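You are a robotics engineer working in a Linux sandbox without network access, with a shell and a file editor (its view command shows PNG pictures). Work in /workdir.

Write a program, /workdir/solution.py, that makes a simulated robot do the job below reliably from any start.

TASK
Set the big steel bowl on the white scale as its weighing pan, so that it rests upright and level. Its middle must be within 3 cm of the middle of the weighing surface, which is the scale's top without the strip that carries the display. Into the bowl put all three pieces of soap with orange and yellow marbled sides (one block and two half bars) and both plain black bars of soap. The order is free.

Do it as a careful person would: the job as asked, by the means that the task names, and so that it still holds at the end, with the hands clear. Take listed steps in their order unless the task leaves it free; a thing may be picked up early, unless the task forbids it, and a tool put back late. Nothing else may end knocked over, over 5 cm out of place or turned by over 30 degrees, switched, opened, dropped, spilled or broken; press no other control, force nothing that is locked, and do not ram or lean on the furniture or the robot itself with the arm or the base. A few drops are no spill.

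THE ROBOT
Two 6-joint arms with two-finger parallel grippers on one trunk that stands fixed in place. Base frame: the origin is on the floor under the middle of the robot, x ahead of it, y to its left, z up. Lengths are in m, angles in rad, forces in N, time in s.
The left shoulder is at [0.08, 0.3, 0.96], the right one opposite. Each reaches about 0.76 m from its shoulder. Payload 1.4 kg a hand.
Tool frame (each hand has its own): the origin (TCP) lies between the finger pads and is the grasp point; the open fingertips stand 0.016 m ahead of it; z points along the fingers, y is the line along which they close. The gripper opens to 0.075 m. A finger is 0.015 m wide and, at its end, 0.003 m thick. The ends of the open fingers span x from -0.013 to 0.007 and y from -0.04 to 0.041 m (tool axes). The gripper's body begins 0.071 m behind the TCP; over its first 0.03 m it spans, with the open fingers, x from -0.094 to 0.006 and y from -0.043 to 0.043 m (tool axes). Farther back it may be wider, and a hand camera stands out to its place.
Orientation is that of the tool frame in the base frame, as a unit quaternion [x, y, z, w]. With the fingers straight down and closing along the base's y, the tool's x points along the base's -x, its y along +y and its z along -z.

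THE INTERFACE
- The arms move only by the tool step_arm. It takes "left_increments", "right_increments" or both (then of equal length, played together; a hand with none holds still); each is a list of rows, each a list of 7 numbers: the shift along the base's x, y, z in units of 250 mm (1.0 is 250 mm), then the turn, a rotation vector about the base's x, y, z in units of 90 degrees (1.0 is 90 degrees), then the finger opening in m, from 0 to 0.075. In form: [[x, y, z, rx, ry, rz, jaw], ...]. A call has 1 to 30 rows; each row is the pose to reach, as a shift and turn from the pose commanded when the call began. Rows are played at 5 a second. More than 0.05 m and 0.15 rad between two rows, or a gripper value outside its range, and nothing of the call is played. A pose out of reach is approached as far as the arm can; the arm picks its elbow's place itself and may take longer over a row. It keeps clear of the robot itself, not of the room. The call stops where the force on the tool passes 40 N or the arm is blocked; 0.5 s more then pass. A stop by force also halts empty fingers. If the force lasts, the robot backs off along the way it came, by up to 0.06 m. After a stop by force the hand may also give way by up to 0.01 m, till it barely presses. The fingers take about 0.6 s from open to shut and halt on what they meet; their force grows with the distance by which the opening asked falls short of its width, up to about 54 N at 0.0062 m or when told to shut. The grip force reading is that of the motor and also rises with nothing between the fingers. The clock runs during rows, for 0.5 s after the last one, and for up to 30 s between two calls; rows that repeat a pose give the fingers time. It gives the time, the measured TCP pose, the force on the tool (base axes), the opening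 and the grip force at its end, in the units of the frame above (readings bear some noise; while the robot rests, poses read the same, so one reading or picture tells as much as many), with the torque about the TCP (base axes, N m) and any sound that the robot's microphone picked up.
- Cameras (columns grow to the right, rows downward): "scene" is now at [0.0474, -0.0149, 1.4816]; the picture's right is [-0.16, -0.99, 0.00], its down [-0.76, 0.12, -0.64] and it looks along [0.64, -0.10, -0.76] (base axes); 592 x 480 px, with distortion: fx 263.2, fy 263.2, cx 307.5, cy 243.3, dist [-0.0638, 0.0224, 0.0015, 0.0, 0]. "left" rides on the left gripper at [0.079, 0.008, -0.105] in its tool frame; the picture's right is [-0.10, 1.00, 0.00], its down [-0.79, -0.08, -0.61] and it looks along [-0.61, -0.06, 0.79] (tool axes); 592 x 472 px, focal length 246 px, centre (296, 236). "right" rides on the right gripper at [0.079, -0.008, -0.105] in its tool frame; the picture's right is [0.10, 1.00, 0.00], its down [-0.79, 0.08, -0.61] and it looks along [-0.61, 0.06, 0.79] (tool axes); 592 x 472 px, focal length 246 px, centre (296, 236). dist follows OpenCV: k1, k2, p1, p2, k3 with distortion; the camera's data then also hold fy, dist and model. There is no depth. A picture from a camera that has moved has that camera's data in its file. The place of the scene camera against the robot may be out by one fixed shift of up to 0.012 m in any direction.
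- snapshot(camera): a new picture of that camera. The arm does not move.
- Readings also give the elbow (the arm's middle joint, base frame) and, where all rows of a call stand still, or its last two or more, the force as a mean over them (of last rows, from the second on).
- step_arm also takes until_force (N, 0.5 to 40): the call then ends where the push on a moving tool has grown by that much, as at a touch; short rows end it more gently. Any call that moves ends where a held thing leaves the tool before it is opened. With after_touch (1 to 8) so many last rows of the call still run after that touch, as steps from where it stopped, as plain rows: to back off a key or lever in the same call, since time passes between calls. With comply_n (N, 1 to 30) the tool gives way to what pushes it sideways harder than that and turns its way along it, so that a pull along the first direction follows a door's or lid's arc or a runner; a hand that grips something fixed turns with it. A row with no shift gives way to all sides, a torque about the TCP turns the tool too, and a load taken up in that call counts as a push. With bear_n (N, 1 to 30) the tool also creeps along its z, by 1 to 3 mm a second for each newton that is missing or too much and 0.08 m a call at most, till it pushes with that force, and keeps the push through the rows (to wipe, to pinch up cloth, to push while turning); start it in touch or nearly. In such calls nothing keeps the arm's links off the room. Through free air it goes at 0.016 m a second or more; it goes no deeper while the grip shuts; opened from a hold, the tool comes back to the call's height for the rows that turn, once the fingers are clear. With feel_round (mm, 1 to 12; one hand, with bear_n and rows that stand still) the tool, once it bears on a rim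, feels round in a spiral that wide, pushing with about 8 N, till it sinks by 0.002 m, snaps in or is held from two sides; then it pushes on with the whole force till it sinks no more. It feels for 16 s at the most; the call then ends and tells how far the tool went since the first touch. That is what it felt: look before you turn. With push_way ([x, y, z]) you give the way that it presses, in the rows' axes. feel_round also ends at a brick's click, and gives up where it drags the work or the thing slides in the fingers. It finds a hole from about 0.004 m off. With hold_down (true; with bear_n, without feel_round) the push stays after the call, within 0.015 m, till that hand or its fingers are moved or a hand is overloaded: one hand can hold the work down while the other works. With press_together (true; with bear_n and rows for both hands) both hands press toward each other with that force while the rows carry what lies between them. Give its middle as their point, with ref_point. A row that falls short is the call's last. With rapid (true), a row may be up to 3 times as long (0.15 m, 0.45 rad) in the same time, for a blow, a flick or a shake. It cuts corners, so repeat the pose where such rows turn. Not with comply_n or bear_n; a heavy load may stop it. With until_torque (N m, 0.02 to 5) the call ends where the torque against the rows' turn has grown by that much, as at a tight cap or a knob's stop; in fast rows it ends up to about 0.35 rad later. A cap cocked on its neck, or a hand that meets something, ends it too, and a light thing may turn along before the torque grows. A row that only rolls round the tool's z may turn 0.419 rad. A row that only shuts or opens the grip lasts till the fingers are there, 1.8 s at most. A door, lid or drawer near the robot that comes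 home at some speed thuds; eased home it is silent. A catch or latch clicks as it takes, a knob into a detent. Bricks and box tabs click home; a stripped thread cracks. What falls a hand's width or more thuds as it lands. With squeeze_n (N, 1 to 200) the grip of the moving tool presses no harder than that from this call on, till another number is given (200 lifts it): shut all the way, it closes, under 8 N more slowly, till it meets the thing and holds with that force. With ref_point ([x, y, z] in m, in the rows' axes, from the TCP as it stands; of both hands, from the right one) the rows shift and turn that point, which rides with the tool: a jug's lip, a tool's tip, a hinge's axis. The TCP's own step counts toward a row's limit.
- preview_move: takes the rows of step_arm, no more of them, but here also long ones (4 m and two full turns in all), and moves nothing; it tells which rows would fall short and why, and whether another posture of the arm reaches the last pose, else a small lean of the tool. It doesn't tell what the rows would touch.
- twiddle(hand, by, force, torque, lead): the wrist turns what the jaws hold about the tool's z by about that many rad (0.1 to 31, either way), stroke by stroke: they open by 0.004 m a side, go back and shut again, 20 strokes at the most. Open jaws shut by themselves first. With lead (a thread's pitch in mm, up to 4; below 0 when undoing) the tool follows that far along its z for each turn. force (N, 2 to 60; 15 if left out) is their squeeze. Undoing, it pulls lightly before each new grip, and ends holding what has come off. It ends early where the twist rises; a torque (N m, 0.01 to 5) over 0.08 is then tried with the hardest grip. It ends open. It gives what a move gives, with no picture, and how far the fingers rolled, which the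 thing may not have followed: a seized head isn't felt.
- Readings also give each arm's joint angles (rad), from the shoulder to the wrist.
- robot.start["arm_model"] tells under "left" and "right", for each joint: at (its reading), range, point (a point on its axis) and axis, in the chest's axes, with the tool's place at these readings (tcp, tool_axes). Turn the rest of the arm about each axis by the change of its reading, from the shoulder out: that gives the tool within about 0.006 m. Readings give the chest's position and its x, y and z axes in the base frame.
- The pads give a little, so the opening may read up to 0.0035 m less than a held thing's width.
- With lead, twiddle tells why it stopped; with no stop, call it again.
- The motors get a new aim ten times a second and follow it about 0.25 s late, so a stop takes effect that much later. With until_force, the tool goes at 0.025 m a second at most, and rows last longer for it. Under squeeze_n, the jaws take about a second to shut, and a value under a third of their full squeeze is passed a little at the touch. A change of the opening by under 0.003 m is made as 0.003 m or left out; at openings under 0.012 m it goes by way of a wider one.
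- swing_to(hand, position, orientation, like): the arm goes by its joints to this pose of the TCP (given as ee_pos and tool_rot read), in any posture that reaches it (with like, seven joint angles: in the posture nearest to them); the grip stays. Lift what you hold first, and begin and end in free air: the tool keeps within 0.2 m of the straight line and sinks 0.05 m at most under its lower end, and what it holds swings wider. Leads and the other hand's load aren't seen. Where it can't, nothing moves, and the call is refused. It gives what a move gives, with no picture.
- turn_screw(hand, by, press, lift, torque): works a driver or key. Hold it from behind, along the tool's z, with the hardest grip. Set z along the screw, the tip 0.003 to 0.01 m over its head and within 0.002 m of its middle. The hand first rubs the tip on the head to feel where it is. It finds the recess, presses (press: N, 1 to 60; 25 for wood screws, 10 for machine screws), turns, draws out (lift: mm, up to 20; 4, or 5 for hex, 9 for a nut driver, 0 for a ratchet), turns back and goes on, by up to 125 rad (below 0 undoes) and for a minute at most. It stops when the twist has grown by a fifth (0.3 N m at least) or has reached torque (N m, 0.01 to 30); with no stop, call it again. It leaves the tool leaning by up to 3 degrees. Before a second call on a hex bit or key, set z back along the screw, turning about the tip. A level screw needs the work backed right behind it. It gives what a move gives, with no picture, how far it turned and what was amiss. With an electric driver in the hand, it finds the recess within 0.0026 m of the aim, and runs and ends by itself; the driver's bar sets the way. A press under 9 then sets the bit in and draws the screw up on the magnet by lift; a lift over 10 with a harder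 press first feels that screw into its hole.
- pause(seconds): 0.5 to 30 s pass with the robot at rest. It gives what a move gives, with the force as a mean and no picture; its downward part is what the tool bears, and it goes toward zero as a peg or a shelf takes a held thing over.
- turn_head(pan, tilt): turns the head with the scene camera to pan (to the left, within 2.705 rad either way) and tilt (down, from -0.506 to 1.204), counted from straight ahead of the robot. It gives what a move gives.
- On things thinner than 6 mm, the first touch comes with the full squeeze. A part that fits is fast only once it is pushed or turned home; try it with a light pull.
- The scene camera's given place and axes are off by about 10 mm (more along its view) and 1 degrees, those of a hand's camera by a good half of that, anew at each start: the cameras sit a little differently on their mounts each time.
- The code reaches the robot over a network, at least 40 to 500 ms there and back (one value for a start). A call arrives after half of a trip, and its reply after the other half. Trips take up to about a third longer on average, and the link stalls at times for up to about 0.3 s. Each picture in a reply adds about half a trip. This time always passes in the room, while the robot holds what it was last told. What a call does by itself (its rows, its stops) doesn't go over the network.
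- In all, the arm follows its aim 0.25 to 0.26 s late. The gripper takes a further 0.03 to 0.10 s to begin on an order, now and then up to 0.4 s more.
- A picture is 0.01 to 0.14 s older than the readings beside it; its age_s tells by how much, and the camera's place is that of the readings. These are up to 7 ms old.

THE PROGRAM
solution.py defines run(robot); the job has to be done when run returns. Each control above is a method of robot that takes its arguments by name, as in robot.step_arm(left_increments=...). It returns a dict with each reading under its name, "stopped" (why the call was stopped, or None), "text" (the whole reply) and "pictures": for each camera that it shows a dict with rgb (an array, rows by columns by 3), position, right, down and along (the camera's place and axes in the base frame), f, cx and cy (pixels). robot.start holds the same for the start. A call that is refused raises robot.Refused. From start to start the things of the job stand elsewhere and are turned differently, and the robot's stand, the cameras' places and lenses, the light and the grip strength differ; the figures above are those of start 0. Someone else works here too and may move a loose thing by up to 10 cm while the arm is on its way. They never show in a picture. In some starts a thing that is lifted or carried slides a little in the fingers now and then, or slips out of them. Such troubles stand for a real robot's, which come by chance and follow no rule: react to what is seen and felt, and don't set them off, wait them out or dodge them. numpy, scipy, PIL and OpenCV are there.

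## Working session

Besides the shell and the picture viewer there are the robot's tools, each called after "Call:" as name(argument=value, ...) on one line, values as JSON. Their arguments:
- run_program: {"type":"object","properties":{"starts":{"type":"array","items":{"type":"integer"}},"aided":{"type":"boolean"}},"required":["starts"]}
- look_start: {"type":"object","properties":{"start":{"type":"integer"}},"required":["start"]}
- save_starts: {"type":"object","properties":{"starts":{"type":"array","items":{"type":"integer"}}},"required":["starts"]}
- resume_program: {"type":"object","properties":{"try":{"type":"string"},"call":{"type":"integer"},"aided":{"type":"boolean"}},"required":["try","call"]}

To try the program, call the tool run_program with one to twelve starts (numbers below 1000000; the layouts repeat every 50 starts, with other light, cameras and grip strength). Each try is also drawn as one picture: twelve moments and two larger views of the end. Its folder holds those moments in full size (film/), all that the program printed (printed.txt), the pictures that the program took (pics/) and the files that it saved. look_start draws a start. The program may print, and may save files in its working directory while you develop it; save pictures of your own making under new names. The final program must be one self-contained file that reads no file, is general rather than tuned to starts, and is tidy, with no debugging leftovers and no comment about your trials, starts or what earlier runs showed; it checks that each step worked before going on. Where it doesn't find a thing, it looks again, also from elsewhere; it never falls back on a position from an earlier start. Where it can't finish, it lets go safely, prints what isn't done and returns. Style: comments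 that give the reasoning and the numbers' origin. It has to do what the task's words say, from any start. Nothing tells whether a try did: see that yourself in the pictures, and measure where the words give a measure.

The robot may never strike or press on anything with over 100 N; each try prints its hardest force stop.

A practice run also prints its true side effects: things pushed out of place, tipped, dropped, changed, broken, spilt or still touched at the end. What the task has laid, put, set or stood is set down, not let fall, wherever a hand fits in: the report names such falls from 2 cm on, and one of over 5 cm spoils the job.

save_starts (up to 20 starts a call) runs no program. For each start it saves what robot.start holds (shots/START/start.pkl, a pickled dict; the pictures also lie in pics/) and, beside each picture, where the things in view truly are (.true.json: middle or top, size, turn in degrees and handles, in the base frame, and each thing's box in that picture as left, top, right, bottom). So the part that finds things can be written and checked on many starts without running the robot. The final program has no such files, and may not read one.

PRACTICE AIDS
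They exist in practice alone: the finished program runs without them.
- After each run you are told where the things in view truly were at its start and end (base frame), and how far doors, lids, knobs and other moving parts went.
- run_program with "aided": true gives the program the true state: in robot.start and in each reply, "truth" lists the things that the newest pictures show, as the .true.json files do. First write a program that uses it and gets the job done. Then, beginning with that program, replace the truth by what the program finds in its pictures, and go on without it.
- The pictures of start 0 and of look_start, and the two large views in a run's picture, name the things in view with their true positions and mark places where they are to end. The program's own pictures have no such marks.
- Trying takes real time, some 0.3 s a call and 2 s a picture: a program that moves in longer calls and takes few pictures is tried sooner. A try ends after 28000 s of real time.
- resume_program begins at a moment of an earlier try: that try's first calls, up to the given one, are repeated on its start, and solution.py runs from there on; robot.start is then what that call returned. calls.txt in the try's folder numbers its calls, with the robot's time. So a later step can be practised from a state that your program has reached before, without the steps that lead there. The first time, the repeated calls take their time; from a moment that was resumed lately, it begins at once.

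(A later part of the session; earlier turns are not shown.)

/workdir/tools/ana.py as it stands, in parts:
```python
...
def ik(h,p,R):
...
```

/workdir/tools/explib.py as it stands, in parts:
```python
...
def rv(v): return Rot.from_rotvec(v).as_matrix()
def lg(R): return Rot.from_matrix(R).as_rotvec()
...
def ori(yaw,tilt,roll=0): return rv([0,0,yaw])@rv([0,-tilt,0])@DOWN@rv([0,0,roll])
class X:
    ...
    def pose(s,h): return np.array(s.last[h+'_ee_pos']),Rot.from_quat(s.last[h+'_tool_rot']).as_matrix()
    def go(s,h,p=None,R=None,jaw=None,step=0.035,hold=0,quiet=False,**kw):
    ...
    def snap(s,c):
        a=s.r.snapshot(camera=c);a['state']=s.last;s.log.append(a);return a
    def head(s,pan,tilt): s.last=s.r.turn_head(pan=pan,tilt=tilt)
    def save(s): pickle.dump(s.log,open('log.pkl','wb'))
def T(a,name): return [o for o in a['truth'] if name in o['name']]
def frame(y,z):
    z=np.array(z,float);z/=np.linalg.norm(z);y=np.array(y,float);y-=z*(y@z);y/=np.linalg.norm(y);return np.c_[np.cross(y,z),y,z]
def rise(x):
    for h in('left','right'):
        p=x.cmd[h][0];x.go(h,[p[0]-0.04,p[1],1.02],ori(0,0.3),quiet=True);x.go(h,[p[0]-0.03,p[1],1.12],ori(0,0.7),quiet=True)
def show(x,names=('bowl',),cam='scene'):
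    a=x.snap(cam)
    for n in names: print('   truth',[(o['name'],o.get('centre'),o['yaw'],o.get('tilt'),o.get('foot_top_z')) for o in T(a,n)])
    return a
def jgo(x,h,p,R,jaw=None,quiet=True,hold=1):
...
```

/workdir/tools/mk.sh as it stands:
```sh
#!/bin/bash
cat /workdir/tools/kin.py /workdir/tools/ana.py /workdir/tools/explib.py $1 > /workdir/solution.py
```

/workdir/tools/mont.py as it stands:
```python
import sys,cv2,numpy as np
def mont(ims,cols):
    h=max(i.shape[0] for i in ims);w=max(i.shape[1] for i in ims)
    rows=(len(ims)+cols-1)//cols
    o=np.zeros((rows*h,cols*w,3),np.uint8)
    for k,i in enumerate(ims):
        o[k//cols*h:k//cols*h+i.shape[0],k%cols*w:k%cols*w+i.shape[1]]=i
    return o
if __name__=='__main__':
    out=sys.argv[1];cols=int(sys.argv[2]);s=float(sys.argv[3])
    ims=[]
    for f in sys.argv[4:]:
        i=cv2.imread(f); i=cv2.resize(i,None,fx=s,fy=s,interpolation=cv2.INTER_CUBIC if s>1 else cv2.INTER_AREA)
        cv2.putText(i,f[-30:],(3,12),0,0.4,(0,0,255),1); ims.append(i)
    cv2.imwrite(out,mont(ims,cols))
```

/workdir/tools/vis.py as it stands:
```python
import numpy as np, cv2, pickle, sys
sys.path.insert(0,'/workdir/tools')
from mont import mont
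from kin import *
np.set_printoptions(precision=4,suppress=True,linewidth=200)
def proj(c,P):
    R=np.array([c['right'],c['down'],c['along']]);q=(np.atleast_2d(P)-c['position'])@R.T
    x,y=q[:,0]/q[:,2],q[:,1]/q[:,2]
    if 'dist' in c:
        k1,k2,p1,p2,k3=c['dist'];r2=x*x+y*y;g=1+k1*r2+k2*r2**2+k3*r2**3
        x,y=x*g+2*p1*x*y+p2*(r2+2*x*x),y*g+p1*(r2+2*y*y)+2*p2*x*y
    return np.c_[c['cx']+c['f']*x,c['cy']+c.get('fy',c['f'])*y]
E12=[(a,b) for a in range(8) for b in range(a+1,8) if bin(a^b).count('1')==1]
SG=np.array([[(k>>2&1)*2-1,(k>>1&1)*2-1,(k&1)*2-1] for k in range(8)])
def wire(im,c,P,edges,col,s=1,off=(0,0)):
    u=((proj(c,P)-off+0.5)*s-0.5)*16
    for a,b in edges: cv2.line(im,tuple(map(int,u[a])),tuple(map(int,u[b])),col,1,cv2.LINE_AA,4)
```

```bash
cd /workdir; cat > tools/pnp.py <<'E'
from vis import *
from scipy.ndimage import map_coordinates
from scipy.optimize import least_squares
def box_samples(c,size,yaw,eye,step=0.004,top_only=False):
    R=rv([0,0,yaw]);V=(SG*np.array(size)/2)@R.T+c;e=R.T@(eye-c);P=[];D=[]
    for a,b in E12:
        ax=[k for k in range(3) if SG[a][k]==SG[b][k]]
        if not any(SG[a][k]*e[k]>size[k]/2 for k in ax):continue
        if top_only and not(SG[a][2]>0 and SG[b][2]>0):continue
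        L=np.linalg.norm(V[b]-V[a]);m=0.022/L if top_only else 0.08
        t=np.linspace(m,1-m,max(3,int(L/step)))[:,None];P.append(V[a]+t*(V[b]-V[a]));D.append((V[b]-V[a])/L+0*t)
    return np.vstack(P),np.vstack(D)
def hidden(P,eye,boxes):
    h=np.zeros(len(P),bool)
    for c,size,yaw in boxes:
        R=rv([0,0,yaw]);o=R.T@(eye-c);d=(P-eye)@R+1e-12;s=np.array(size)/2-0.0015
        t1,t2=(-s-o)/d,(s-o)/d;lo=np.minimum(t1,t2).max(1);hi=np.maximum(t1,t2).min(1);h|=(lo<hi)&(lo<0.999)&(hi>0)
    return h
def tensor(rgb,s=0.8):
    a=cv2.GaussianBlur(np.sqrt(rgb.astype(np.float32)/255),(0,0),s)
    gx=cv2.Sobel(a,cv2.CV_32F,1,0)/8;gy=cv2.Sobel(a,cv2.CV_32F,0,1)/8
    return (gx*gx).sum(2),(gx*gy).sum(2),(gy*gy).sum(2)
def omaps(S,K=12):
    out=[]
    for k in range(K):
        a=2*np.pi*k/K;r=np.sqrt(np.maximum(0,(S[0]-S[2])*np.cos(a)+2*S[1]*np.sin(a)-0.7*(S[0]+S[2])))
        out.append(r/(r+0.008))
    return np.array(out)
GM=np.ones((472,592),np.uint8);cv2.fillPoly(GM,[np.array([[238,192],[65,355],[120,471],[500,471],[535,365],[378,195],[355,215],[355,335],[255,335],[255,215]])],0)
def moved(c,x,piv):
    R=rv(x[:3]);d=dict(c)
    for k in('right','down','along'):d[k]=R@c[k]
    d['position']=piv+R@(c['position']-piv)+x[3:6];return d
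def pnp(c,P,D,piv,mask=GM,rng=7):
    S=tensor(c['rgb']);O=omaps(S)*mask
    def look(d):
        z=(P-d['position'])@d['along'];u=proj(d,P);t=proj(d,P+D*1e-4)-u;n=np.c_[-t[:,1],t[:,0]]/np.linalg.norm(t,axis=1)[:,None]
        ok=(z>0.03)&(u[:,0]>3)&(u[:,0]<588)&(u[:,1]>3)&(u[:,1]<468);return u,n,ok
    Ob=np.array([cv2.GaussianBlur(cv2.dilate(o,np.ones((5,5))),(0,0),2) for o in O]);cand=[]
    g=np.radians(np.arange(-rng,rng+.1,1.5))
    for rz in g:
        d=moved(c,np.r_[c['along']*rz,0,0,0],c['position']);
        for rx in g:
            for ry in g:
                x=np.r_[c['along']*rz+c['right']*rx+c['down']*ry,0,0,0];u,n,ok=look(moved(c,x,piv));k=np.round(np.arctan2(n[:,1],n[:,0])/np.pi*12).astype(int)%12
                cand.append((Ob[k[ok],u[ok,1].astype(int),u[ok,0].astype(int)].sum(),x))
    cand.sort(key=lambda a:-a[0]);res=[]
    for _,x in cand[:60:4]:
        for W in(14,10,7,5,3,2,2):
            u,n,ok=look(moved(c,x,piv));ok[ok]&=mask[u[ok,1].astype(int),u[ok,0].astype(int)]>0;u,n=u[ok],n[ok];s=np.arange(-W,W+.1,.5)
            q=u[:,None]+s[None,:,None]*n[:,None];v=[map_coordinates(a,[q[...,1],q[...,0]],order=1) for a in S]
            e=np.sqrt(np.maximum(0,(v[0]-v[2])*(n[:,:1]**2-n[:,1:]**2)+4*v[1]*n[:,:1]*n[:,1:]-0.7*(v[0]+v[2])));e=e/(e+0.02)
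            j=np.argmax(e*np.exp(-.5*(s/W)**2),1);w=e[np.arange(len(j)),j];tg=u+s[j][:,None]*n
            f=lambda y:np.r_[np.sqrt(w)*((proj(moved(c,y,piv),P[ok])-tg)*n).sum(1),y[:3]/.1,y[3:]/.012]
            x=least_squares(f,x,loss='cauchy',f_scale=W/4,x_scale=[.05]*3+[.01]*3,max_nfev=6).x
        res.append(((w*(abs(s[j])<1.2)).sum(),ok.sum(),x))
    return max(res,key=lambda a:a[0])
def world(things,eye):
    pan=np.array([o for o in things if 'pan' in o['name']][0]['top']);o=np.r_[pan[:2],0]
    B=[(o+[.018,0,.869],[.22,.17,.018],0),(o+[-.026,.141,.8735],[.058,.088,.027],0),(o+[-.022,.147,.9005],[.06,.089,.027],0),(o+[.017,.303,.929],[.06,.09,.027],0),(o+[.067,.229,.893],[.022,.088,.066],0)]
    S=[box_samples(*b,eye,top_only=(i==0),step=0.006 if i==0 else 0.004) for i,b in enumerate(B)]
    P=np.vstack([s[0] for s in S]);D=np.vstack([s[1] for s in S])
    y=np.arange(-.3,.6,.008);P=np.vstack([P,o+np.c_[0*y+EDGE,y,0*y+.86]]);D=np.vstack([D,np.tile([0,1,0],(len(y),1))])
    h=hidden(P,eye,B+[(o+[-.066,.29,.898],[.024,.089,.075],-.33)]);return P[~h],D[~h]
EDGE=-0.122
E
cat > /tmp/p.py <<'E'
import sys;sys.path.insert(0,'/workdir/tools')
from pnp import *
ims=[]
for run in sys.argv[1:]:
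  L=pickle.load(open(f'runs/{run}/log.pkl','rb'));print(run)
  for r in L[1:]:
    for n,c in r['pictures'].items():
        P,D=world(L[0]['truth'],c['position'])
        if n=='scene': piv=c['position'];sc,m,x=pnp(c,P,D,piv,np.ones((480,592),np.uint8),3);print('scene',np.degrees(x[:3]).round(1),(x[3:]*1000).round(1),round(sc/m,2))
        else:
            st=r['state'];piv=np.array(st[n+'_ee_pos']);R=Rot.from_quat(st[n+'_tool_rot']).as_matrix();sc,m,x=pnp(c,P,D,piv)
            print('q',np.round(np.delete(st[n+'_joint angles'],2),1),'rot',np.degrees(x[:3]).round(1),'tool',np.degrees(R.T@x[:3]).round(1),'dp',(x[3:]*1000).round(0),'tool',(R.T@x[3:]*1000).round(0),round(sc/m,2),m)
        im=c['rgb'][:,:,::-1].copy();d=moved(c,x,piv)
        for u in proj(d,P[(P-d['position'])@d['along']>0.03]):
            if 0<u[0]<591 and 0<u[1]<470: cv2.circle(im,tuple(np.round(u).astype(int)),1,(0,0,255),-1)
        ims.append(im[:340])
cv2.imwrite(f'view/{run}.png',mont(ims[:15],3))
E
(python3 /tmp/p.py 007_start5 > /tmp/o1 &  python3 /tmp/p.py 007_start1 >/tmp/o2; wait); cat /tmp/o1 /tmp/o2
```

```text
007_start5
scene [-0.9  0.1 -1.2] [-9.9 24.6 -4.2] 0.66
q [0.1 0.2 1.5 1.3 1.6 0. ] rot [ 2.4 -2.6  0.8] tool [-2.6 -2.6 -0.3] dp [-9.  6. -0.] tool [ 9.  6. -2.] 0.63 406
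q [0.4 0.3 1.3 1.2 1.6 0.1] rot [ 1.3 -0.3 -0.2] tool [-1.2 -0.1  0.6] dp [ 8.  3. -2.] tool [-7.  5.  4.] 0.65 475
q [ 0.5  0.3  1.4  1.2  1.6 -0.6] rot [ 2.2 -1.   0.5] tool [-2.   1.5  0.2] dp [ 5. -3.  2.] tool [-5.  3. -0.] 0.64 438
q [ 0.5  0.2  1.5  1.2  1.7 -1.4] rot [0.8 2.8 0.7] tool [ 2.9  0.1 -0.6] dp [10. -4. 14.] tool [ -0.  14. -11.] 0.61 475
q [0.4 0.3 1.3 1.2 1.6 0.1] rot [ 1.3 -1.  -0.2] tool [-1.4 -0.7  0.6] dp [ 6.  2. -4.] tool [-4.  3.  5.] 0.65 476
q [0.3 0.2 1.4 1.2 1.6 1. ] rot [ 0.4 -0.1 -1.2] tool [-0.  -0.   1.3] dp [ 3.  9. -3.] tool [-7.  6.  3.] 0.65 460
q [0.2 0.1 1.6 1.1 1.6 1.7] rot [ 1.2  0.6 -0.3] tool [-0.7 -1.   0.6] dp [-2.  4.  2.] tool [-4.  2. -3.] 0.69 309
q [0.4 0.3 1.3 1.2 1.6 0.2] rot [ 1.3 -1.3  0.2] tool [-1.6 -1.   0.2] dp [ 5.  3. -4.] tool [-3.  4.  5.] 0.65 479
q [0.6 0.4 1.2 1.  1.7 0.2] rot [ 1.4 -0.1  0.3] tool [-1.3  0.4  0.4] dp [10. -0.  1.] tool [-8.  4.  4.] 0.66 514
q [ 0.4  0.4  1.3  0.9  1.2 -0.5] rot [ 1.6 -0.8 -0.8] tool [-0.6  1.1  1.5] dp [ 6. -5.  0.] tool [-6.  3.  5.] 0.57 315
q [0.8 0.6 1.  0.7 1.7 0.1] rot [ 2.4 -2.1  0.5] tool [-2.6 -0.4  2. ] dp [-6. -4.  4.] tool [-1. -7. -4.] 0.67 97
q [ 0.8  0.6  1.1  0.6  1.7 -1. ] rot [ 1.3 -1.6  1.1] tool [-1.3  1.9  0.6] dp [ 3. -7.  2.] tool [-6.  4.  3.] 0.59 99
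q [0.7 0.5 1.2 0.6 1.6 1.2] rot [ 1.  -1.1  0.5] tool [-0.2 -1.4  0.7] dp [ 5. -1. -5.] tool [-2.  1.  7.] 0.63 309
q [0.7 0.6 1.  1.5 1.6 0.3] rot [ 1.2 -2.7 -1.5] tool [-2.  -2.   1.7] dp [ 1.  2. -8.] tool [0. 2. 8.] 0.6 419
007_start1
scene [ 0.6 -0.1 -0.1] [-2.   3.3 13.5] 0.69
q [0.2 0.4 1.1 1.4 1.6 0.2] rot [ 0.1 -0.1 -2.1] tool [ 0.3 -0.1  2.1] dp [ 2.  7. -2.] tool [-2.  7.  2.] 0.6 422
q [0.4 0.6 0.8 1.4 1.6 0.2] rot [ 1.4 -0.2 -0.4] tool [-1.2  0.1  0.8] dp [-6.  2.  1.] tool [ 6.  1. -3.] 0.64 482
q [ 0.5  0.6  0.9  1.4  1.7 -0.6] rot [ 1.6 -1.2 -1.4] tool [-1.6  0.5  1.8] dp [-1.  2.  1.] tool [ 3.  0. -1.] 0.61 455
q [ 0.6  0.5  1.2  1.2  1.7 -1.4] rot [-0.1  3.7 -1.2] tool [ 3.4 -1.6  0.9] dp [ 9. -0. 14.] tool [  3.  13. -11.] 0.61 489
q [0.4 0.6 0.8 1.4 1.6 0.2] rot [ 0.9 -0.3 -1.8] tool [-0.3 -0.1  2. ] dp [-0.  4. -3.] tool [2. 4. 2.] 0.64 481
q [0.4 0.5 1.  1.3 1.6 1. ] rot [-0.4  1.2 -2.8] tool [0.1 1.8 2.5] dp [-3.  8. -1.] tool [-2.  8.  0.] 0.65 451
q [0.3 0.4 1.3 1.2 1.6 1.8] rot [ 0.4  2.6 -1.8] tool [-2.7  0.3  1.7] dp [-7. -2.  6.] tool [ 3.  4. -8.] 0.69 319
q [0.4 0.6 0.8 1.4 1.6 0.2] rot [ 0.8 -0.4 -1.5] tool [-0.4 -0.3  1.7] dp [ 0.  6. -3.] tool [2. 6. 3.] 0.64 483
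q [0.6 0.9 0.4 1.3 1.7 0.2] rot [ 1.9  1.1 -1.8] tool [-0.3  1.8  2.2] dp [ 3.  5. -1.] tool [-1.  6.  1.] 0.65 526
q [ 0.5  0.7  0.8  1.   1.2 -0.5] rot [ 0.8 -0.8 -2.8] tool [0.9 0.4 2.8] dp [ 5.  4. -2.] tool [2. 6. 1.] 0.59 349
q [0.8 1.  0.4 1.  1.7 0.1] rot [ 4.4 -1.6 -1.3] tool [-2.2  1.2  4.2] dp [-8.  2. -2.] tool [ 7. -3. -4.] 0.58 157
q [ 0.8  1.1  0.3  1.   1.7 -1. ] rot [ 0.5  6.7 -3.1] tool [ 7.1 -2.1 -0.3] dp [31. 17. 11.] tool [22. 29.  4.] 0.42 162
q [0.7 1.  0.4 0.9 1.6 1.3] rot [ 2.6 -0.  -1.4] tool [-1.5  0.1  2.5] dp [ -1.   2. -10.] tool [2. 8. 5.] 0.61 336
q [0.7 1.  0.4 1.5 1.6 0.5] rot [ 0.6 -1.2 -2.4] tool [-0.2 -0.8  2.6] dp [ 6.  8. -8.] tool [-2. 10.  8.] 0.57 423
```

View /workdir/view/007_start5.png

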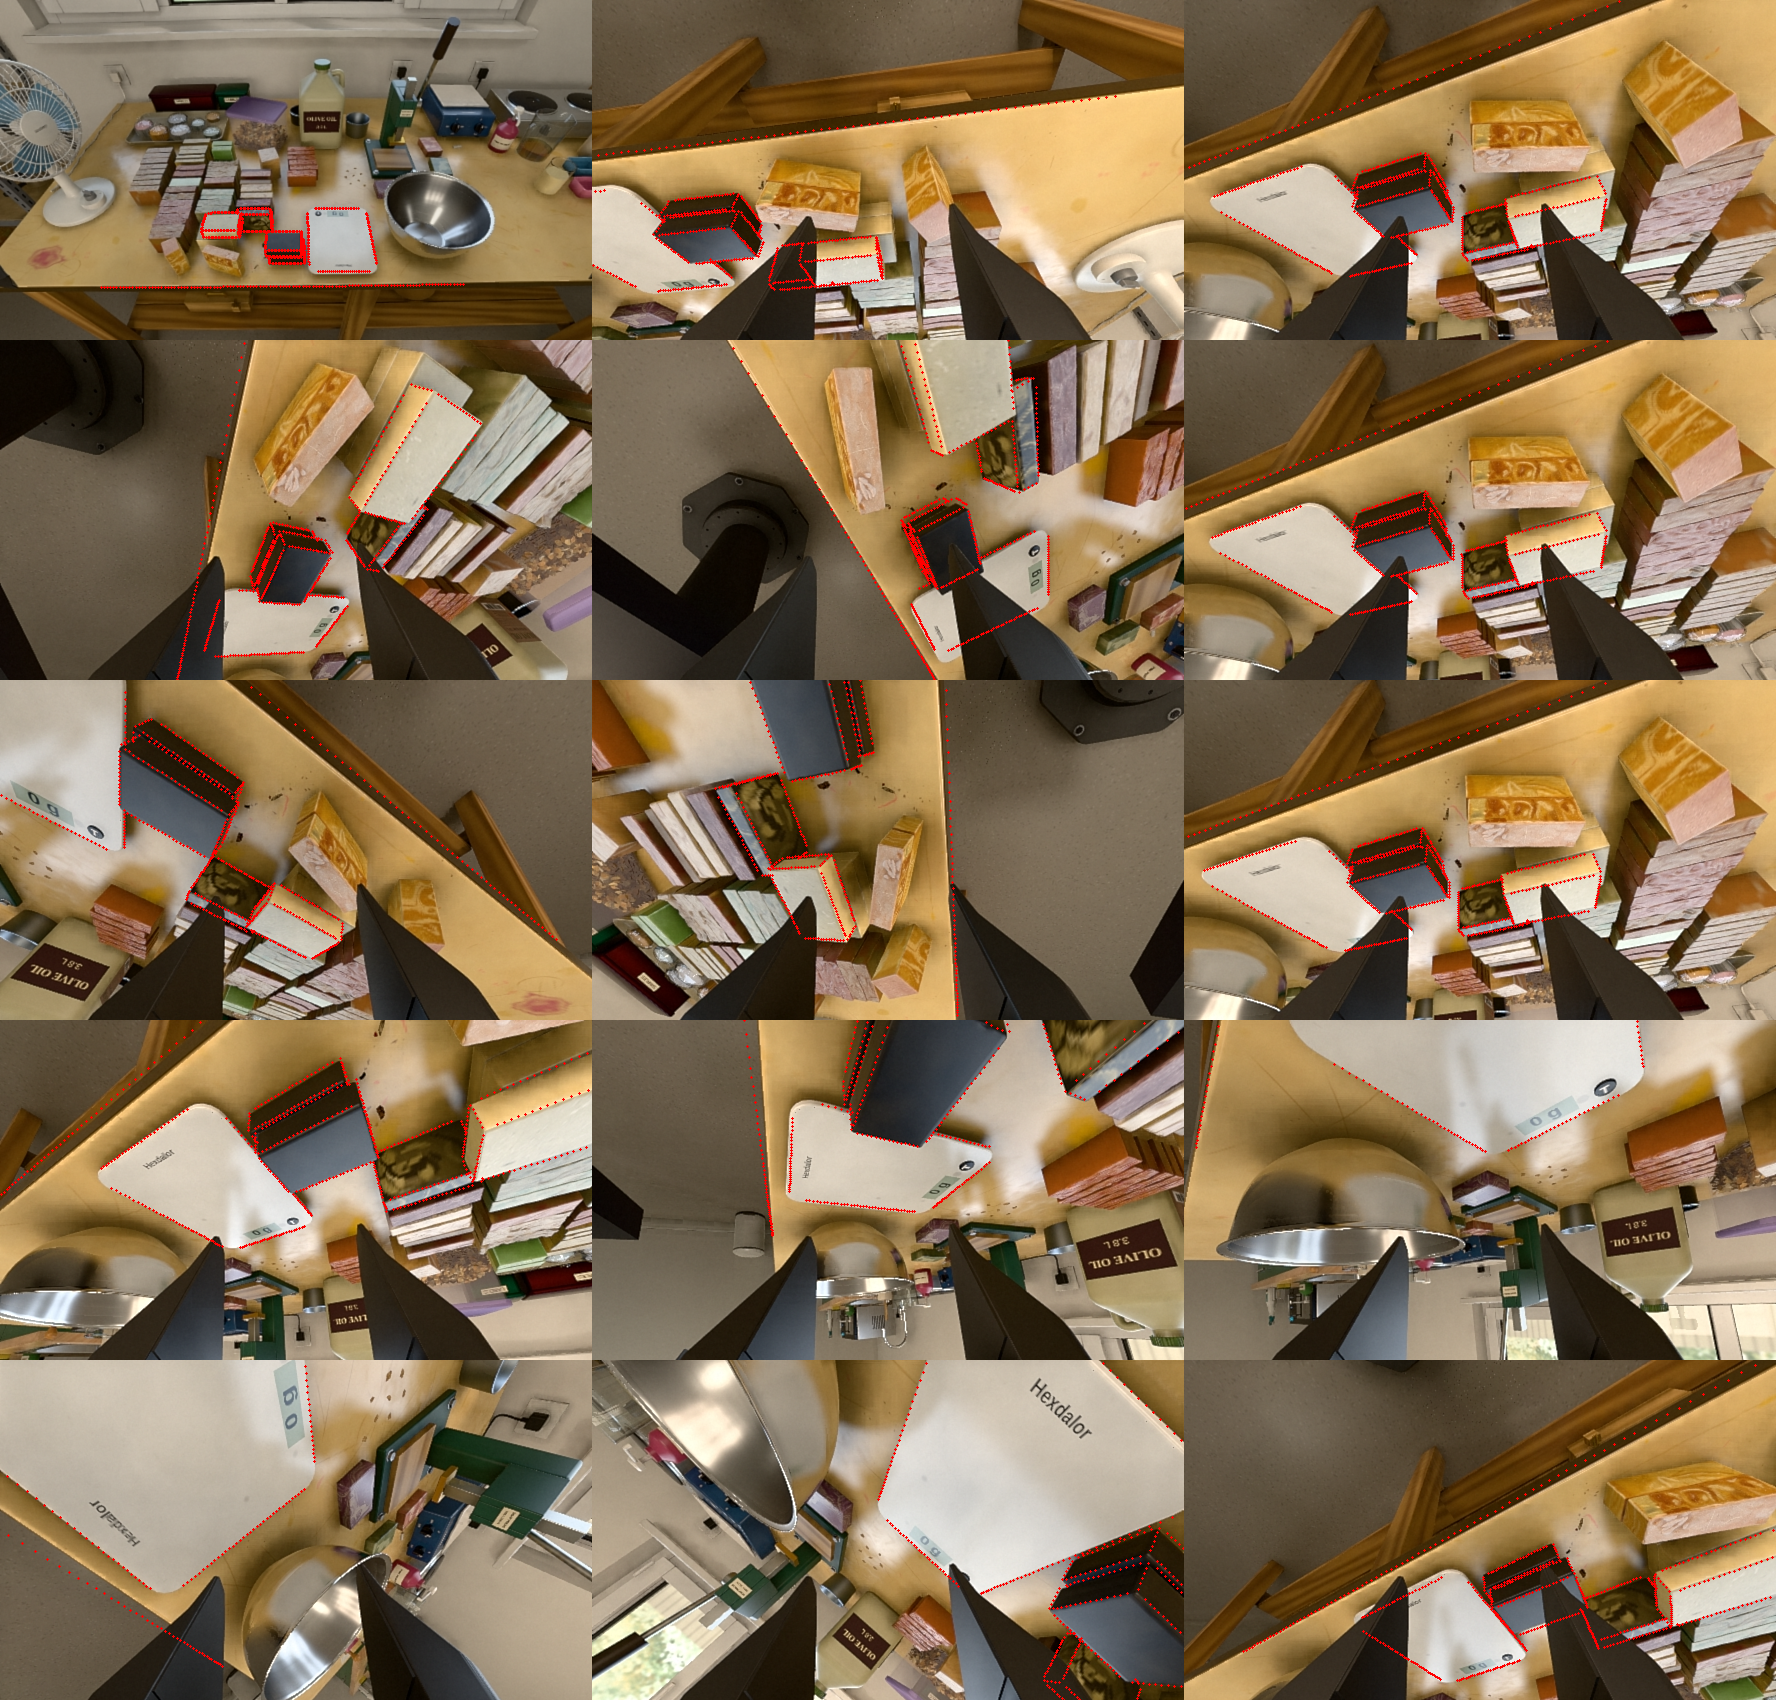

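```bash
cd /workdir; cat > /tmp/ba.py <<'E'
import sys;sys.path.insert(0,'/workdir/tools')
import pnp as M
from pnp import *
run=sys.argv[1]
L=pickle.load(open(f'runs/{run}/log.pkl','rb'));T0=L[0]['truth']
pan=np.array([o for o in T0 if 'pan' in o['name']][0]['top']);o=np.r_[pan[:2],0]
blk=[t for t in T0 if t['name']=='marbled soap bar'][0]
M.EDGE=-0.132
V=[]
for r in L[1:]:
    for n,c in r['pictures'].items():
        if n=='scene':continue
        st=r['state'];piv=np.array(st[n+'_ee_pos']);P,D=world(T0,c['position']);sc,m,x=pnp(c,P,D,piv,rng=4.5)
        if m>300:V.append([c,piv,x,tensor(c['rgb']),st])
def boxes(m):
    B=[(o+[.018,0,.869],[.22,.17,.018],0)]
    for k in range(6):
        x,y,yaw,a,b,z0,z1=m[1+7*k:8+7*k];B.append((np.r_[o[0]+x,o[1]+y,(z0+z1)/2],[a,b,z1-z0],yaw))
    return B
b0=np.array(blk['centre'])-o
m=np.array([-.132, -.026,.141,0,.058,.088,.86,.887, -.022,.147,0,.06,.089,.887,.914, -.067,.289,-.33,.024,.089,.86,.898, -.066,.29,-.33,.024,.089,.898,.935, b0[0],b0[1],np.radians(blk['yaw'])+float(sys.argv[2]),.04,.047,.86,.949, .017,.303,0,.06,.09,.916,.942]);m0=m.copy()
sig=np.r_[.01,np.tile([.001,.001,.05,.003,.003,.0005,.001],6)];sig[[17,24,31]]=.3;sig[[18,25,32,33]]=.01
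def pts(m,sel):
    out=[]
    for i,(c,s,yaw) in enumerate(boxes(m)):
        out.append((sel[i][0]*np.array(s))@rv([0,0,yaw]).T+c)
    y=np.arange(-.3,.6,.008);out.append(o+np.c_[0*y+m[0],y,0*y+.86]);return np.vstack(out)
for W in(12,9,7,5,3,2,2):
    A=[]
    for c,piv,x,S,_ in V:
        d=moved(c,x,piv);B=boxes(m);sel=[];D=[]
        for i,(cc,s,yaw) in enumerate(B):
            P,dd=box_samples(cc,s,yaw,d['position'],top_only=i==0);sel.append(((P-cc)@rv([0,0,yaw])/np.array(s),));D.append(dd)
        P=pts(m,sel);D=np.vstack(D);D=np.vstack([D,np.tile([0,1,0],(len(P)-len(D),1))])
        u=proj(d,P);t=proj(d,P+D*1e-4)-u;n=np.c_[-t[:,1],t[:,0]]/np.linalg.norm(t,axis=1)[:,None]
        ok=((P-d['position'])@d['along']>.03)&(u[:,0]>3)&(u[:,0]<588)&(u[:,1]>3)&(u[:,1]<468)&~hidden(P,d['position'],B);ok[ok]&=GM[u[ok,1].astype(int),u[ok,0].astype(int)]>0;u,n=u[ok],n[ok];s=np.arange(-W,W+.1,.5)
        q=u[:,None]+s[None,:,None]*n[:,None];v=[map_coordinates(a,[q[...,1],q[...,0]],order=1) for a in S]
        e=np.sqrt(np.maximum(0,(v[0]-v[2])*(n[:,:1]**2-n[:,1:]**2)+4*v[1]*n[:,:1]*n[:,1:]-0.7*(v[0]+v[2])));e=e/(e+0.02)
        j=np.argmax(e*np.exp(-.5*(s/W)**2),1);A.append((sel,ok,u+s[j][:,None]*n,n,np.sqrt(e[np.arange(len(j)),j])))
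    def f(y):
        mm=y[:len(m)];r=[(mm-m0)/sig]
        for k,(v,(sel,ok,tg,n,w)) in enumerate(zip(V,A)):
            x=y[len(m)+6*k:][:6];r+=[w*((proj(moved(v[0],x,v[1]),pts(mm,sel)[ok])-tg)*n).sum(1)*.5,x[:3]/.1,x[3:]/.012]
        return np.concatenate(r)
    y=np.r_[m,np.concatenate([v[2] for v in V])];y=least_squares(f,y,loss='cauchy',f_scale=max(1,W/5),x_scale=np.r_[sig,np.tile([.05]*3+[.01]*3,len(V))],max_nfev=4).x
    m=y[:len(m)]
    for k,v in enumerate(V):v[2]=y[len(m)+6*k:][:6]
print(run,'edge',m[0],'blk yaw',blk['yaw'],np.degrees(m[31])-blk['yaw']);print(m[1:].reshape(6,7))
ims=[]
for c,piv,x,S,st in V:
    R=Rot.from_quat(st['left_tool_rot']).as_matrix()
    print('q',np.round(np.delete(st['left_joint angles'],2),1),'rot',np.degrees(x[:3]).round(1),'tool',np.degrees(R.T@x[:3]).round(1),'dp',(x[3:]*1000).round(0),'tool',(R.T@x[3:]*1000).round(0))
    d=moved(c,x,piv);u=proj(d,o+[-.05,.29,.9])[0].astype(int);x0=int(np.clip(u[0]-150,0,292));y0=int(np.clip(u[1]-100,0,272))
    im=cv2.resize(c['rgb'][y0:y0+200,x0:x0+300,::-1],None,fx=3,fy=3,interpolation=cv2.INTER_CUBIC)
    for cc,s,yaw in boxes(m)[1:6]:
        P=(SG*np.array(s)/2)@rv([0,0,yaw]).T+cc
        if ((P-d['position'])@d['along']).min()>.02:wire(im,d,P,E12,(255,0,0),3,(x0,y0))
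    ims.append(im)
cv2.imwrite(f'view/{run}.png',mont([ims[i] for i in(1,2,3,6)],2))
E
(python3 /tmp/ba.py 007_start5 0.2 > /tmp/o1 2>&1 &  python3 /tmp/ba.py 007_start15 0.2 >/tmp/o2 2>&1; wait); cat /tmp/o1 /tmp/o2
```

```text
007_start5 edge -0.11896790707220216 blk yaw 93.0 30.643525667633966
[[-0.0249  0.1403 -0.0057  0.0532  0.0865  0.8611  0.888 ]
 [-0.0208  0.1474 -0.0163  0.0573  0.0867  0.8857  0.9163]
 [-0.0661  0.2885 -0.322   0.0202  0.0888  0.8656  0.9006]
 [-0.0645  0.2878 -0.3193  0.0236  0.0889  0.9004  0.9345]
 [-0.057   0.4024  2.158   0.0371  0.0429  0.8675  0.9522]
 [ 0.0175  0.302   0.0088  0.0568  0.088   0.9194  0.9455]]
q [0.1 0.2 1.5 1.3 1.6 0. ] rot [ 1.8 -0.8 -0.6] tool [-1.7 -0.8  1. ] dp [ 9.  4. -3.] tool [-8.  4.  5.]
q [0.4 0.3 1.3 1.2 1.6 0.1] rot [ 1.7 -1.5 -0.4] tool [-1.8 -1.1  1. ] dp [ 9.  2. -2.] tool [-7.  4.  5.]
q [ 0.5  0.3  1.4  1.2  1.6 -0.6] rot [ 2.  -0.9 -0.2] tool [-1.6  1.3  0.8] dp [10. -3.  0.] tool [-7.  7.  3.]
q [ 0.5  0.2  1.5  1.2  1.7 -1.4] rot [ 1.3  0.3 -0.2] tool [0.7 1.  0.5] dp [ 9. -5.  4.] tool [-2. 11. -1.]
q [0.4 0.3 1.3 1.2 1.6 0.1] rot [ 1.8 -1.6 -0.6] tool [-1.9 -1.2  1.2] dp [ 8.  1. -2.] tool [-7.  2.  4.]
q [0.3 0.2 1.4 1.2 1.6 1. ] rot [ 1.3 -0.3 -0.8] tool [-0.6 -0.8  1.1] dp [ 6.  6. -2.] tool [-8.  1.  3.]
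q [0.2 0.1 1.6 1.1 1.6 1.7] rot [ 0.7 -0.5 -0.7] tool [ 0.4 -0.5  0.9] dp [ 1.  5. -2.] tool [-5.  0.  2.]
q [0.4 0.3 1.3 1.2 1.6 0.2] rot [ 1.8 -1.5 -0.2] tool [-1.9 -1.2  0.8] dp [ 9.  2. -2.] tool [-7.  4.  4.]
q [0.6 0.4 1.2 1.  1.7 0.2] rot [ 1.9 -0.6  0.1] tool [-1.8  0.2  0.8] dp [10. -1.  1.] tool [-9.  3.  4.]
q [ 0.4  0.4  1.3  0.9  1.2 -0.5] rot [ 2.4 -0.7 -0.6] tool [-1.   1.8  1.6] dp [ 8. -8.  1.] tool [-9.  4.  6.]
q [0.7 0.5 1.2 0.6 1.6 1.2] rot [ 1.3 -0.7  0.1] tool [-0.5 -1.   1. ] dp [ 5. -1. -3.] tool [-2. -0.  6.]
q [0.7 0.6 1.  1.5 1.6 0.3] rot [ 1.5 -1.9 -1.8] tool [-1.9 -1.2  2. ] dp [ 7.  3. -5.] tool [-5.  5.  6.]
007_start15 edge -0.12830579500921235 blk yaw -126.0 26.623598472628927
[[-0.0259  0.1404  0.0121  0.0552  0.0858  0.8624  0.8886]
 [-0.022   0.1469  0.0009  0.0571  0.086   0.8869  0.9155]
 [-0.0657  0.2877 -0.3161  0.0233  0.0903  0.8602  0.8967]
 [-0.066   0.2871 -0.3093  0.0243  0.0904  0.8978  0.932 ]
 [-0.0871  0.4213 -1.7344  0.0351  0.0463  0.8601  0.9479]
 [ 0.017   0.3025  0.0106  0.0581  0.0899  0.9168  0.9425]]
q [-0.1  0.7  0.7  1.5  1.6 -0.1] rot [-0.5  3.3  2.7] tool [-0.2  3.3 -2.7] dp [-1. -4. -1.] tool [ 1. -4.  1.]
q [ 0.2  0.8  0.5  1.4  1.6 -0. ] rot [0.2 2.9 2.4] tool [-0.5  2.9 -2.4] dp [-0. -1. -6.] tool [ 2. -1.  6.]
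q [ 0.2  0.7  0.8  1.4  1.6 -0.8] rot [0.6 3.5 2.6] tool [ 2.4  2.7 -2.5] dp [-1.  2. -5.] tool [ 3. -1.  5.]
q [ 0.3  0.5  1.1  1.2  1.6 -1.6] rot [0.  3.4 2.2] tool [ 3.3 -0.4 -2.3] dp [-1.  5. -7.] tool [ 4. -5.  6.]
q [ 0.2  0.8  0.6  1.4  1.6 -0. ] rot [0.3 3.3 2.4] tool [-0.5  3.4 -2.4] dp [-1. -3. -6.] tool [ 2. -3.  5.]
q [0.1 0.7 0.8 1.4 1.5 0.8] rot [0.  4.6 3. ] tool [-3.5  2.9 -3.1] dp [ 3. -2. -3.] tool [-0. -3.  4.]
q [0.1 0.5 1.1 1.2 1.5 1.6] rot [-1.  14.7  2. ] tool [-14.5   1.4  -3. ] dp [19.  1. 19.] tool [ -2. -24. -13.]
q [ 0.2  0.8  0.6  1.4  1.6 -0. ] rot [0.2 3.4 2.7] tool [-0.5  3.4 -2.7] dp [-0.  0. -6.] tool [3. 0. 6.]
q [ 0.4  0.8  0.5  1.3  1.6 -0. ] rot [0.7 3.9 2. ] tool [-0.2  3.8 -2.1] dp [ -0.   4. -10.] tool [6. 3. 8.]
q [ 0.3  0.9  0.5  1.3  1.1 -0.7] rot [1.2 4.4 1.9] tool [ 1.4  3.1 -3.6] dp [-5.  0. -8.] tool [ 7. -4.  5.]
q [0.5 0.8 0.7 0.8 1.5 1.1] rot [0.1 5.  0.9] tool [-3.4  2.7 -2.6] dp [  7.   6. -10.] tool [-6.  8.  8.]
q [0.4 0.9 0.4 1.4 1.5 0.3] rot [0.8 3.2 2.2] tool [-0.9  3.1 -2.4] dp [ 3.  4. -9.] tool [1. 5. 9.]
```

View /workdir/view/007_start5.png

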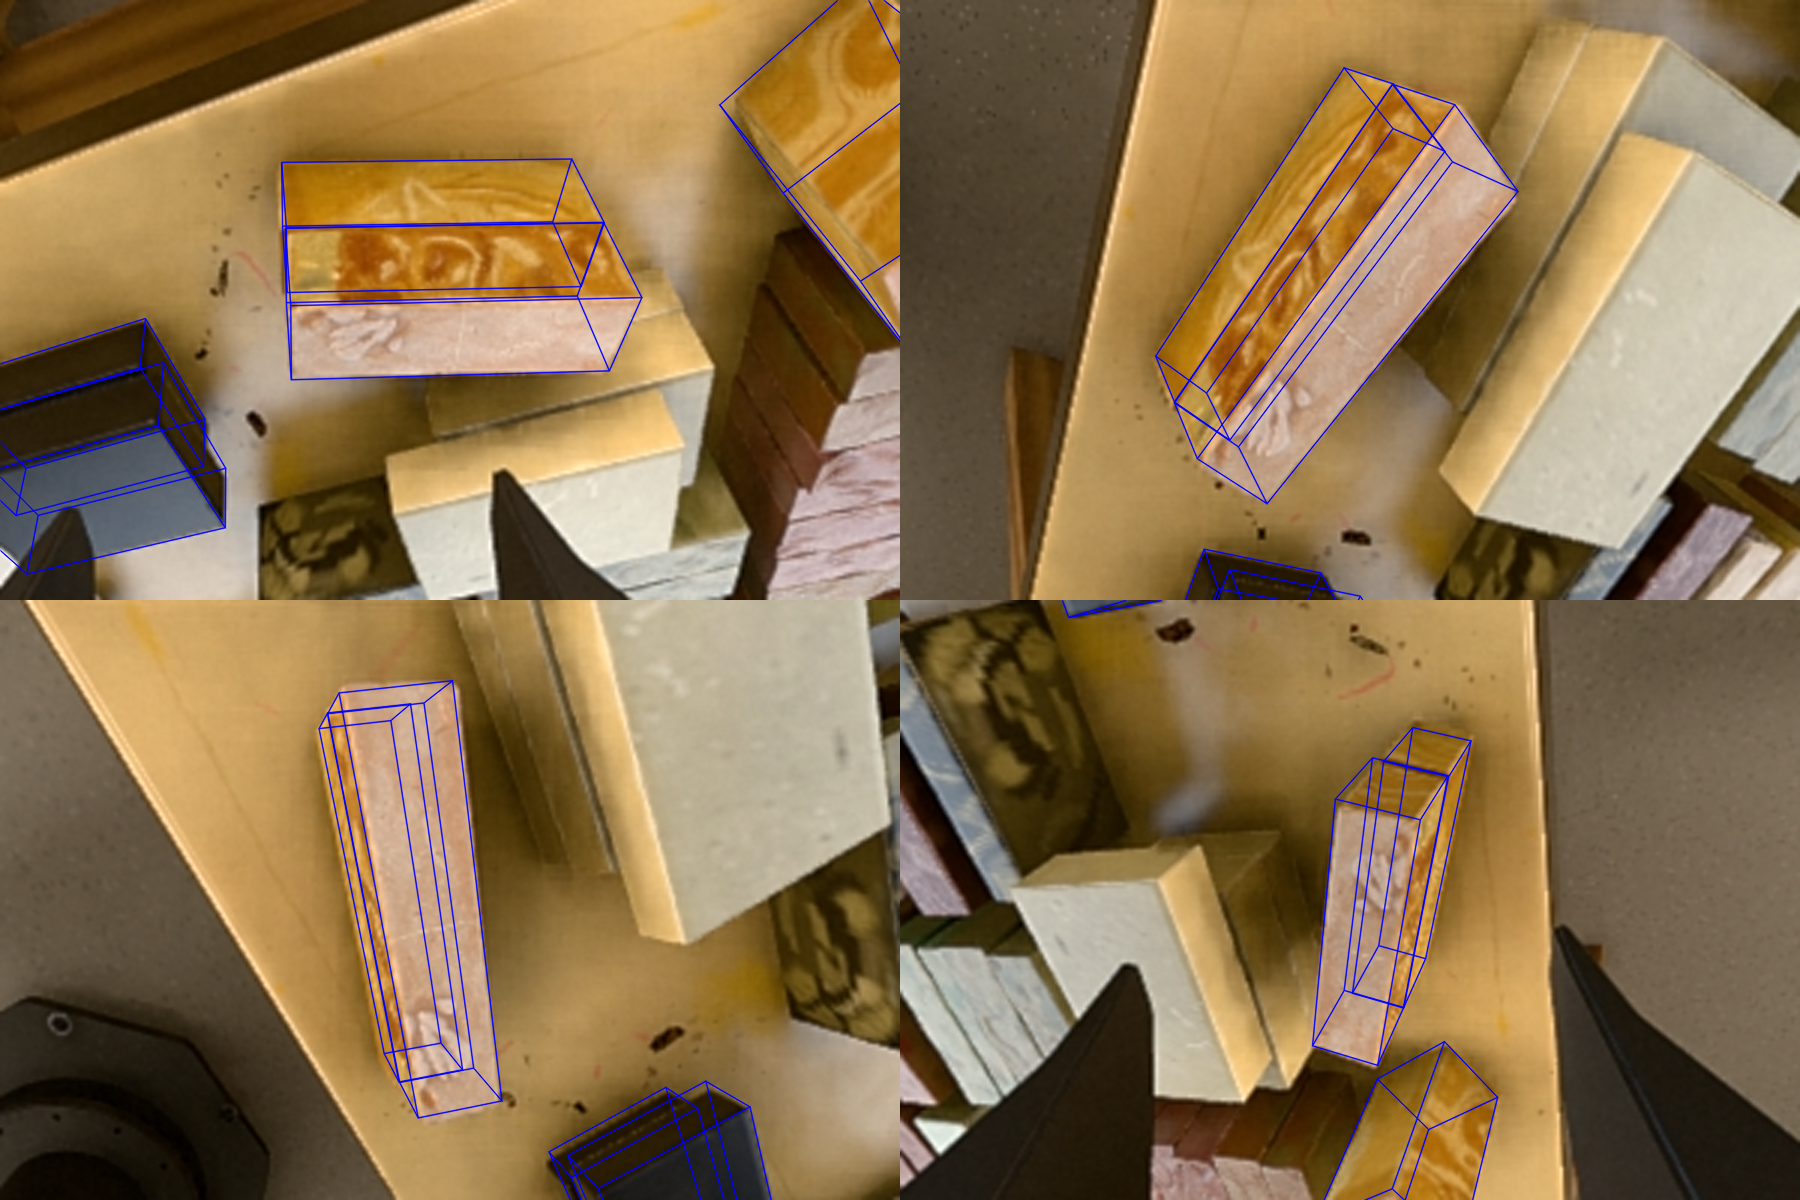

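```bash
cd /workdir; cat >> tools/explib.py <<'E'
def bowl_to_scale(x,b,pan):
    az=np.radians(-100); n=np.array([np.cos(az),np.sin(az),0]); lean=np.radians(12)
    up=np.array([0,0,1.]); wall=up*np.cos(lean)+n*np.sin(lean); nor=n*np.cos(lean)-up*np.sin(lean)
    R=frame(-nor,-wall)@rv([0,-0.75,0]);rim=np.r_[b[:2],0.985]+n*0.122;g=rim-wall*0.025;d=np.r_[pan[:2]-b[:2],0]
    jgo(x,'right',rim+wall*0.06,R,jaw=0.06);q=dict(quiet=True)
    x.go('right',g,step=0.02,**q);x.go('right',jaw=0,hold=4,**q);x.go('right',g+up*0.06,step=0.02,**q);x.go('right',g+up*0.06+d,step=0.02,**q)
    x.go('right',g+up*0.015+d,step=0.01,**q);x.go('right',jaw=0.045,hold=4,**q);x.go('right',g+up*0.018+d+wall*0.09,step=0.02,**q)
    jgo(x,'right',[0.25,-0.5,1.12],ori(-0.7,0.6))
def reach(x,h,p,R,n=3):
    for k in range(n):
        pm,Rm=x.pose(h);e=p-pm
        if k and np.linalg.norm(e)<0.002:break
        x.go(h,x.cmd[h][0]+e*(1 if k==0 else .8),R,step=0.02,quiet=True)
    print('  reached',(x.pose(h)[0]-p)*1000)
def feel(x,h,n,d=0.006):
    for k in range(n):
        z=x.pose(h)[0];a=x.go(h,x.cmd[h][0]-[0,0,d],quiet=True);print('   ',np.round((x.pose(h)[0]-z)*1000,1),round(x.pose(h)[0][2],4),a[h+'_ft_force'])
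E
cat > exp/e4.py <<'E'
def run(robot):
    x=X(robot); rise(x); x.head(0,0.9)
    p0,R0=x.cmd['left']
    for sp_x in (0.60,0.61,0.62,0.625,0.63,0.635,0.64,0.645,0.65,0.66):
        p=np.array([sp_x+.03,0.3,0.95]);R=ori(0,0.8)
        t=robot.preview_move(left_increments=[list((p-p0)/.25)+list(lg(R@R0.T)/(np.pi/2))+[.075]])['text'];k=ik('left',p,R);print(round(k['spare'],4),round(k['q3'],2),t[:130])
    jgo(x,'left',[0.25,0.5,1.1],ori(0.7,0.6))
    a=x.snap('scene'); pan=np.array(T(a,'pan')[0]['top']);b=np.array(T(a,'bowl')[0]['centre'])
    bowl_to_scale(x,b,pan)
    up=np.array([0,0,1.]);o=np.r_[pan[:2],0]-[.006,0,0]
    N=('bowl','marb')
    # top half bar: laid on the near wall
    R=ori(-1.57-.32,0.2);g=o+[-.066,.29,.918]
    jgo(x,'left',g+up*.09,R,jaw=0.05);reach(x,'left',g+up*.03,R);reach(x,'left',g,R);x.go('left',jaw=0,hold=3)
    x.go('left',g+up*.14,quiet=True);R=ori(-.7,.65);c=o+[-.055,.045,0];jgo(x,'left',c+up*1.07,R);reach(x,'left',c+up*1.0,R)
    feel(x,'left',9);show(x,N);x.go('left',jaw=0.045,hold=5);show(x,N);x.go('left',c+up*1.08,quiet=True)
    # block: set upright-ish on the wall
    R=ori(np.radians(121-90)-1.57,0.3);g=o+[-.059,.407,.932]
    jgo(x,'left',g+up*.11,R,jaw=0.07);reach(x,'left',g+up*.04,R);reach(x,'left',g,R);x.go('left',jaw=0,hold=3)
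    x.go('left',g+up*.15,quiet=True);R=ori(-.7,.7);c=o+[-.035,.03,0];jgo(x,'left',c+up*1.11,R);reach(x,'left',c+up*1.03,R)
    feel(x,'left',11);show(x,N);x.go('left',jaw=0.065,hold=5);show(x,N);x.go('left',c+up*1.08,quiet=True)
    # lower half bar: let go 3.5 cm over the pile
    R=ori(-1.57-.32,0.2);g=o+[-.066,.29,.885]
    jgo(x,'left',g+up*.14,R,jaw=0.05);reach(x,'left',g+up*.04,R);reach(x,'left',g,R);x.go('left',jaw=0,hold=3)
    x.go('left',g+up*.18,quiet=True);R=ori(-.7,.7);c=o+[-.0,.0,0];jgo(x,'left',c+up*1.07,R);reach(x,'left',c+up*1.01,R)
    show(x,N);x.go('left',jaw=0.05,hold=5);show(x,N);x.go('left',c+up*1.08,quiet=True);jgo(x,'left',[0.25,0.5,1.1],ori(0.7,0.6));show(x,N)
    x.save()
E
tools/mk.sh exp/e4.py
```

```text
(no output)
```

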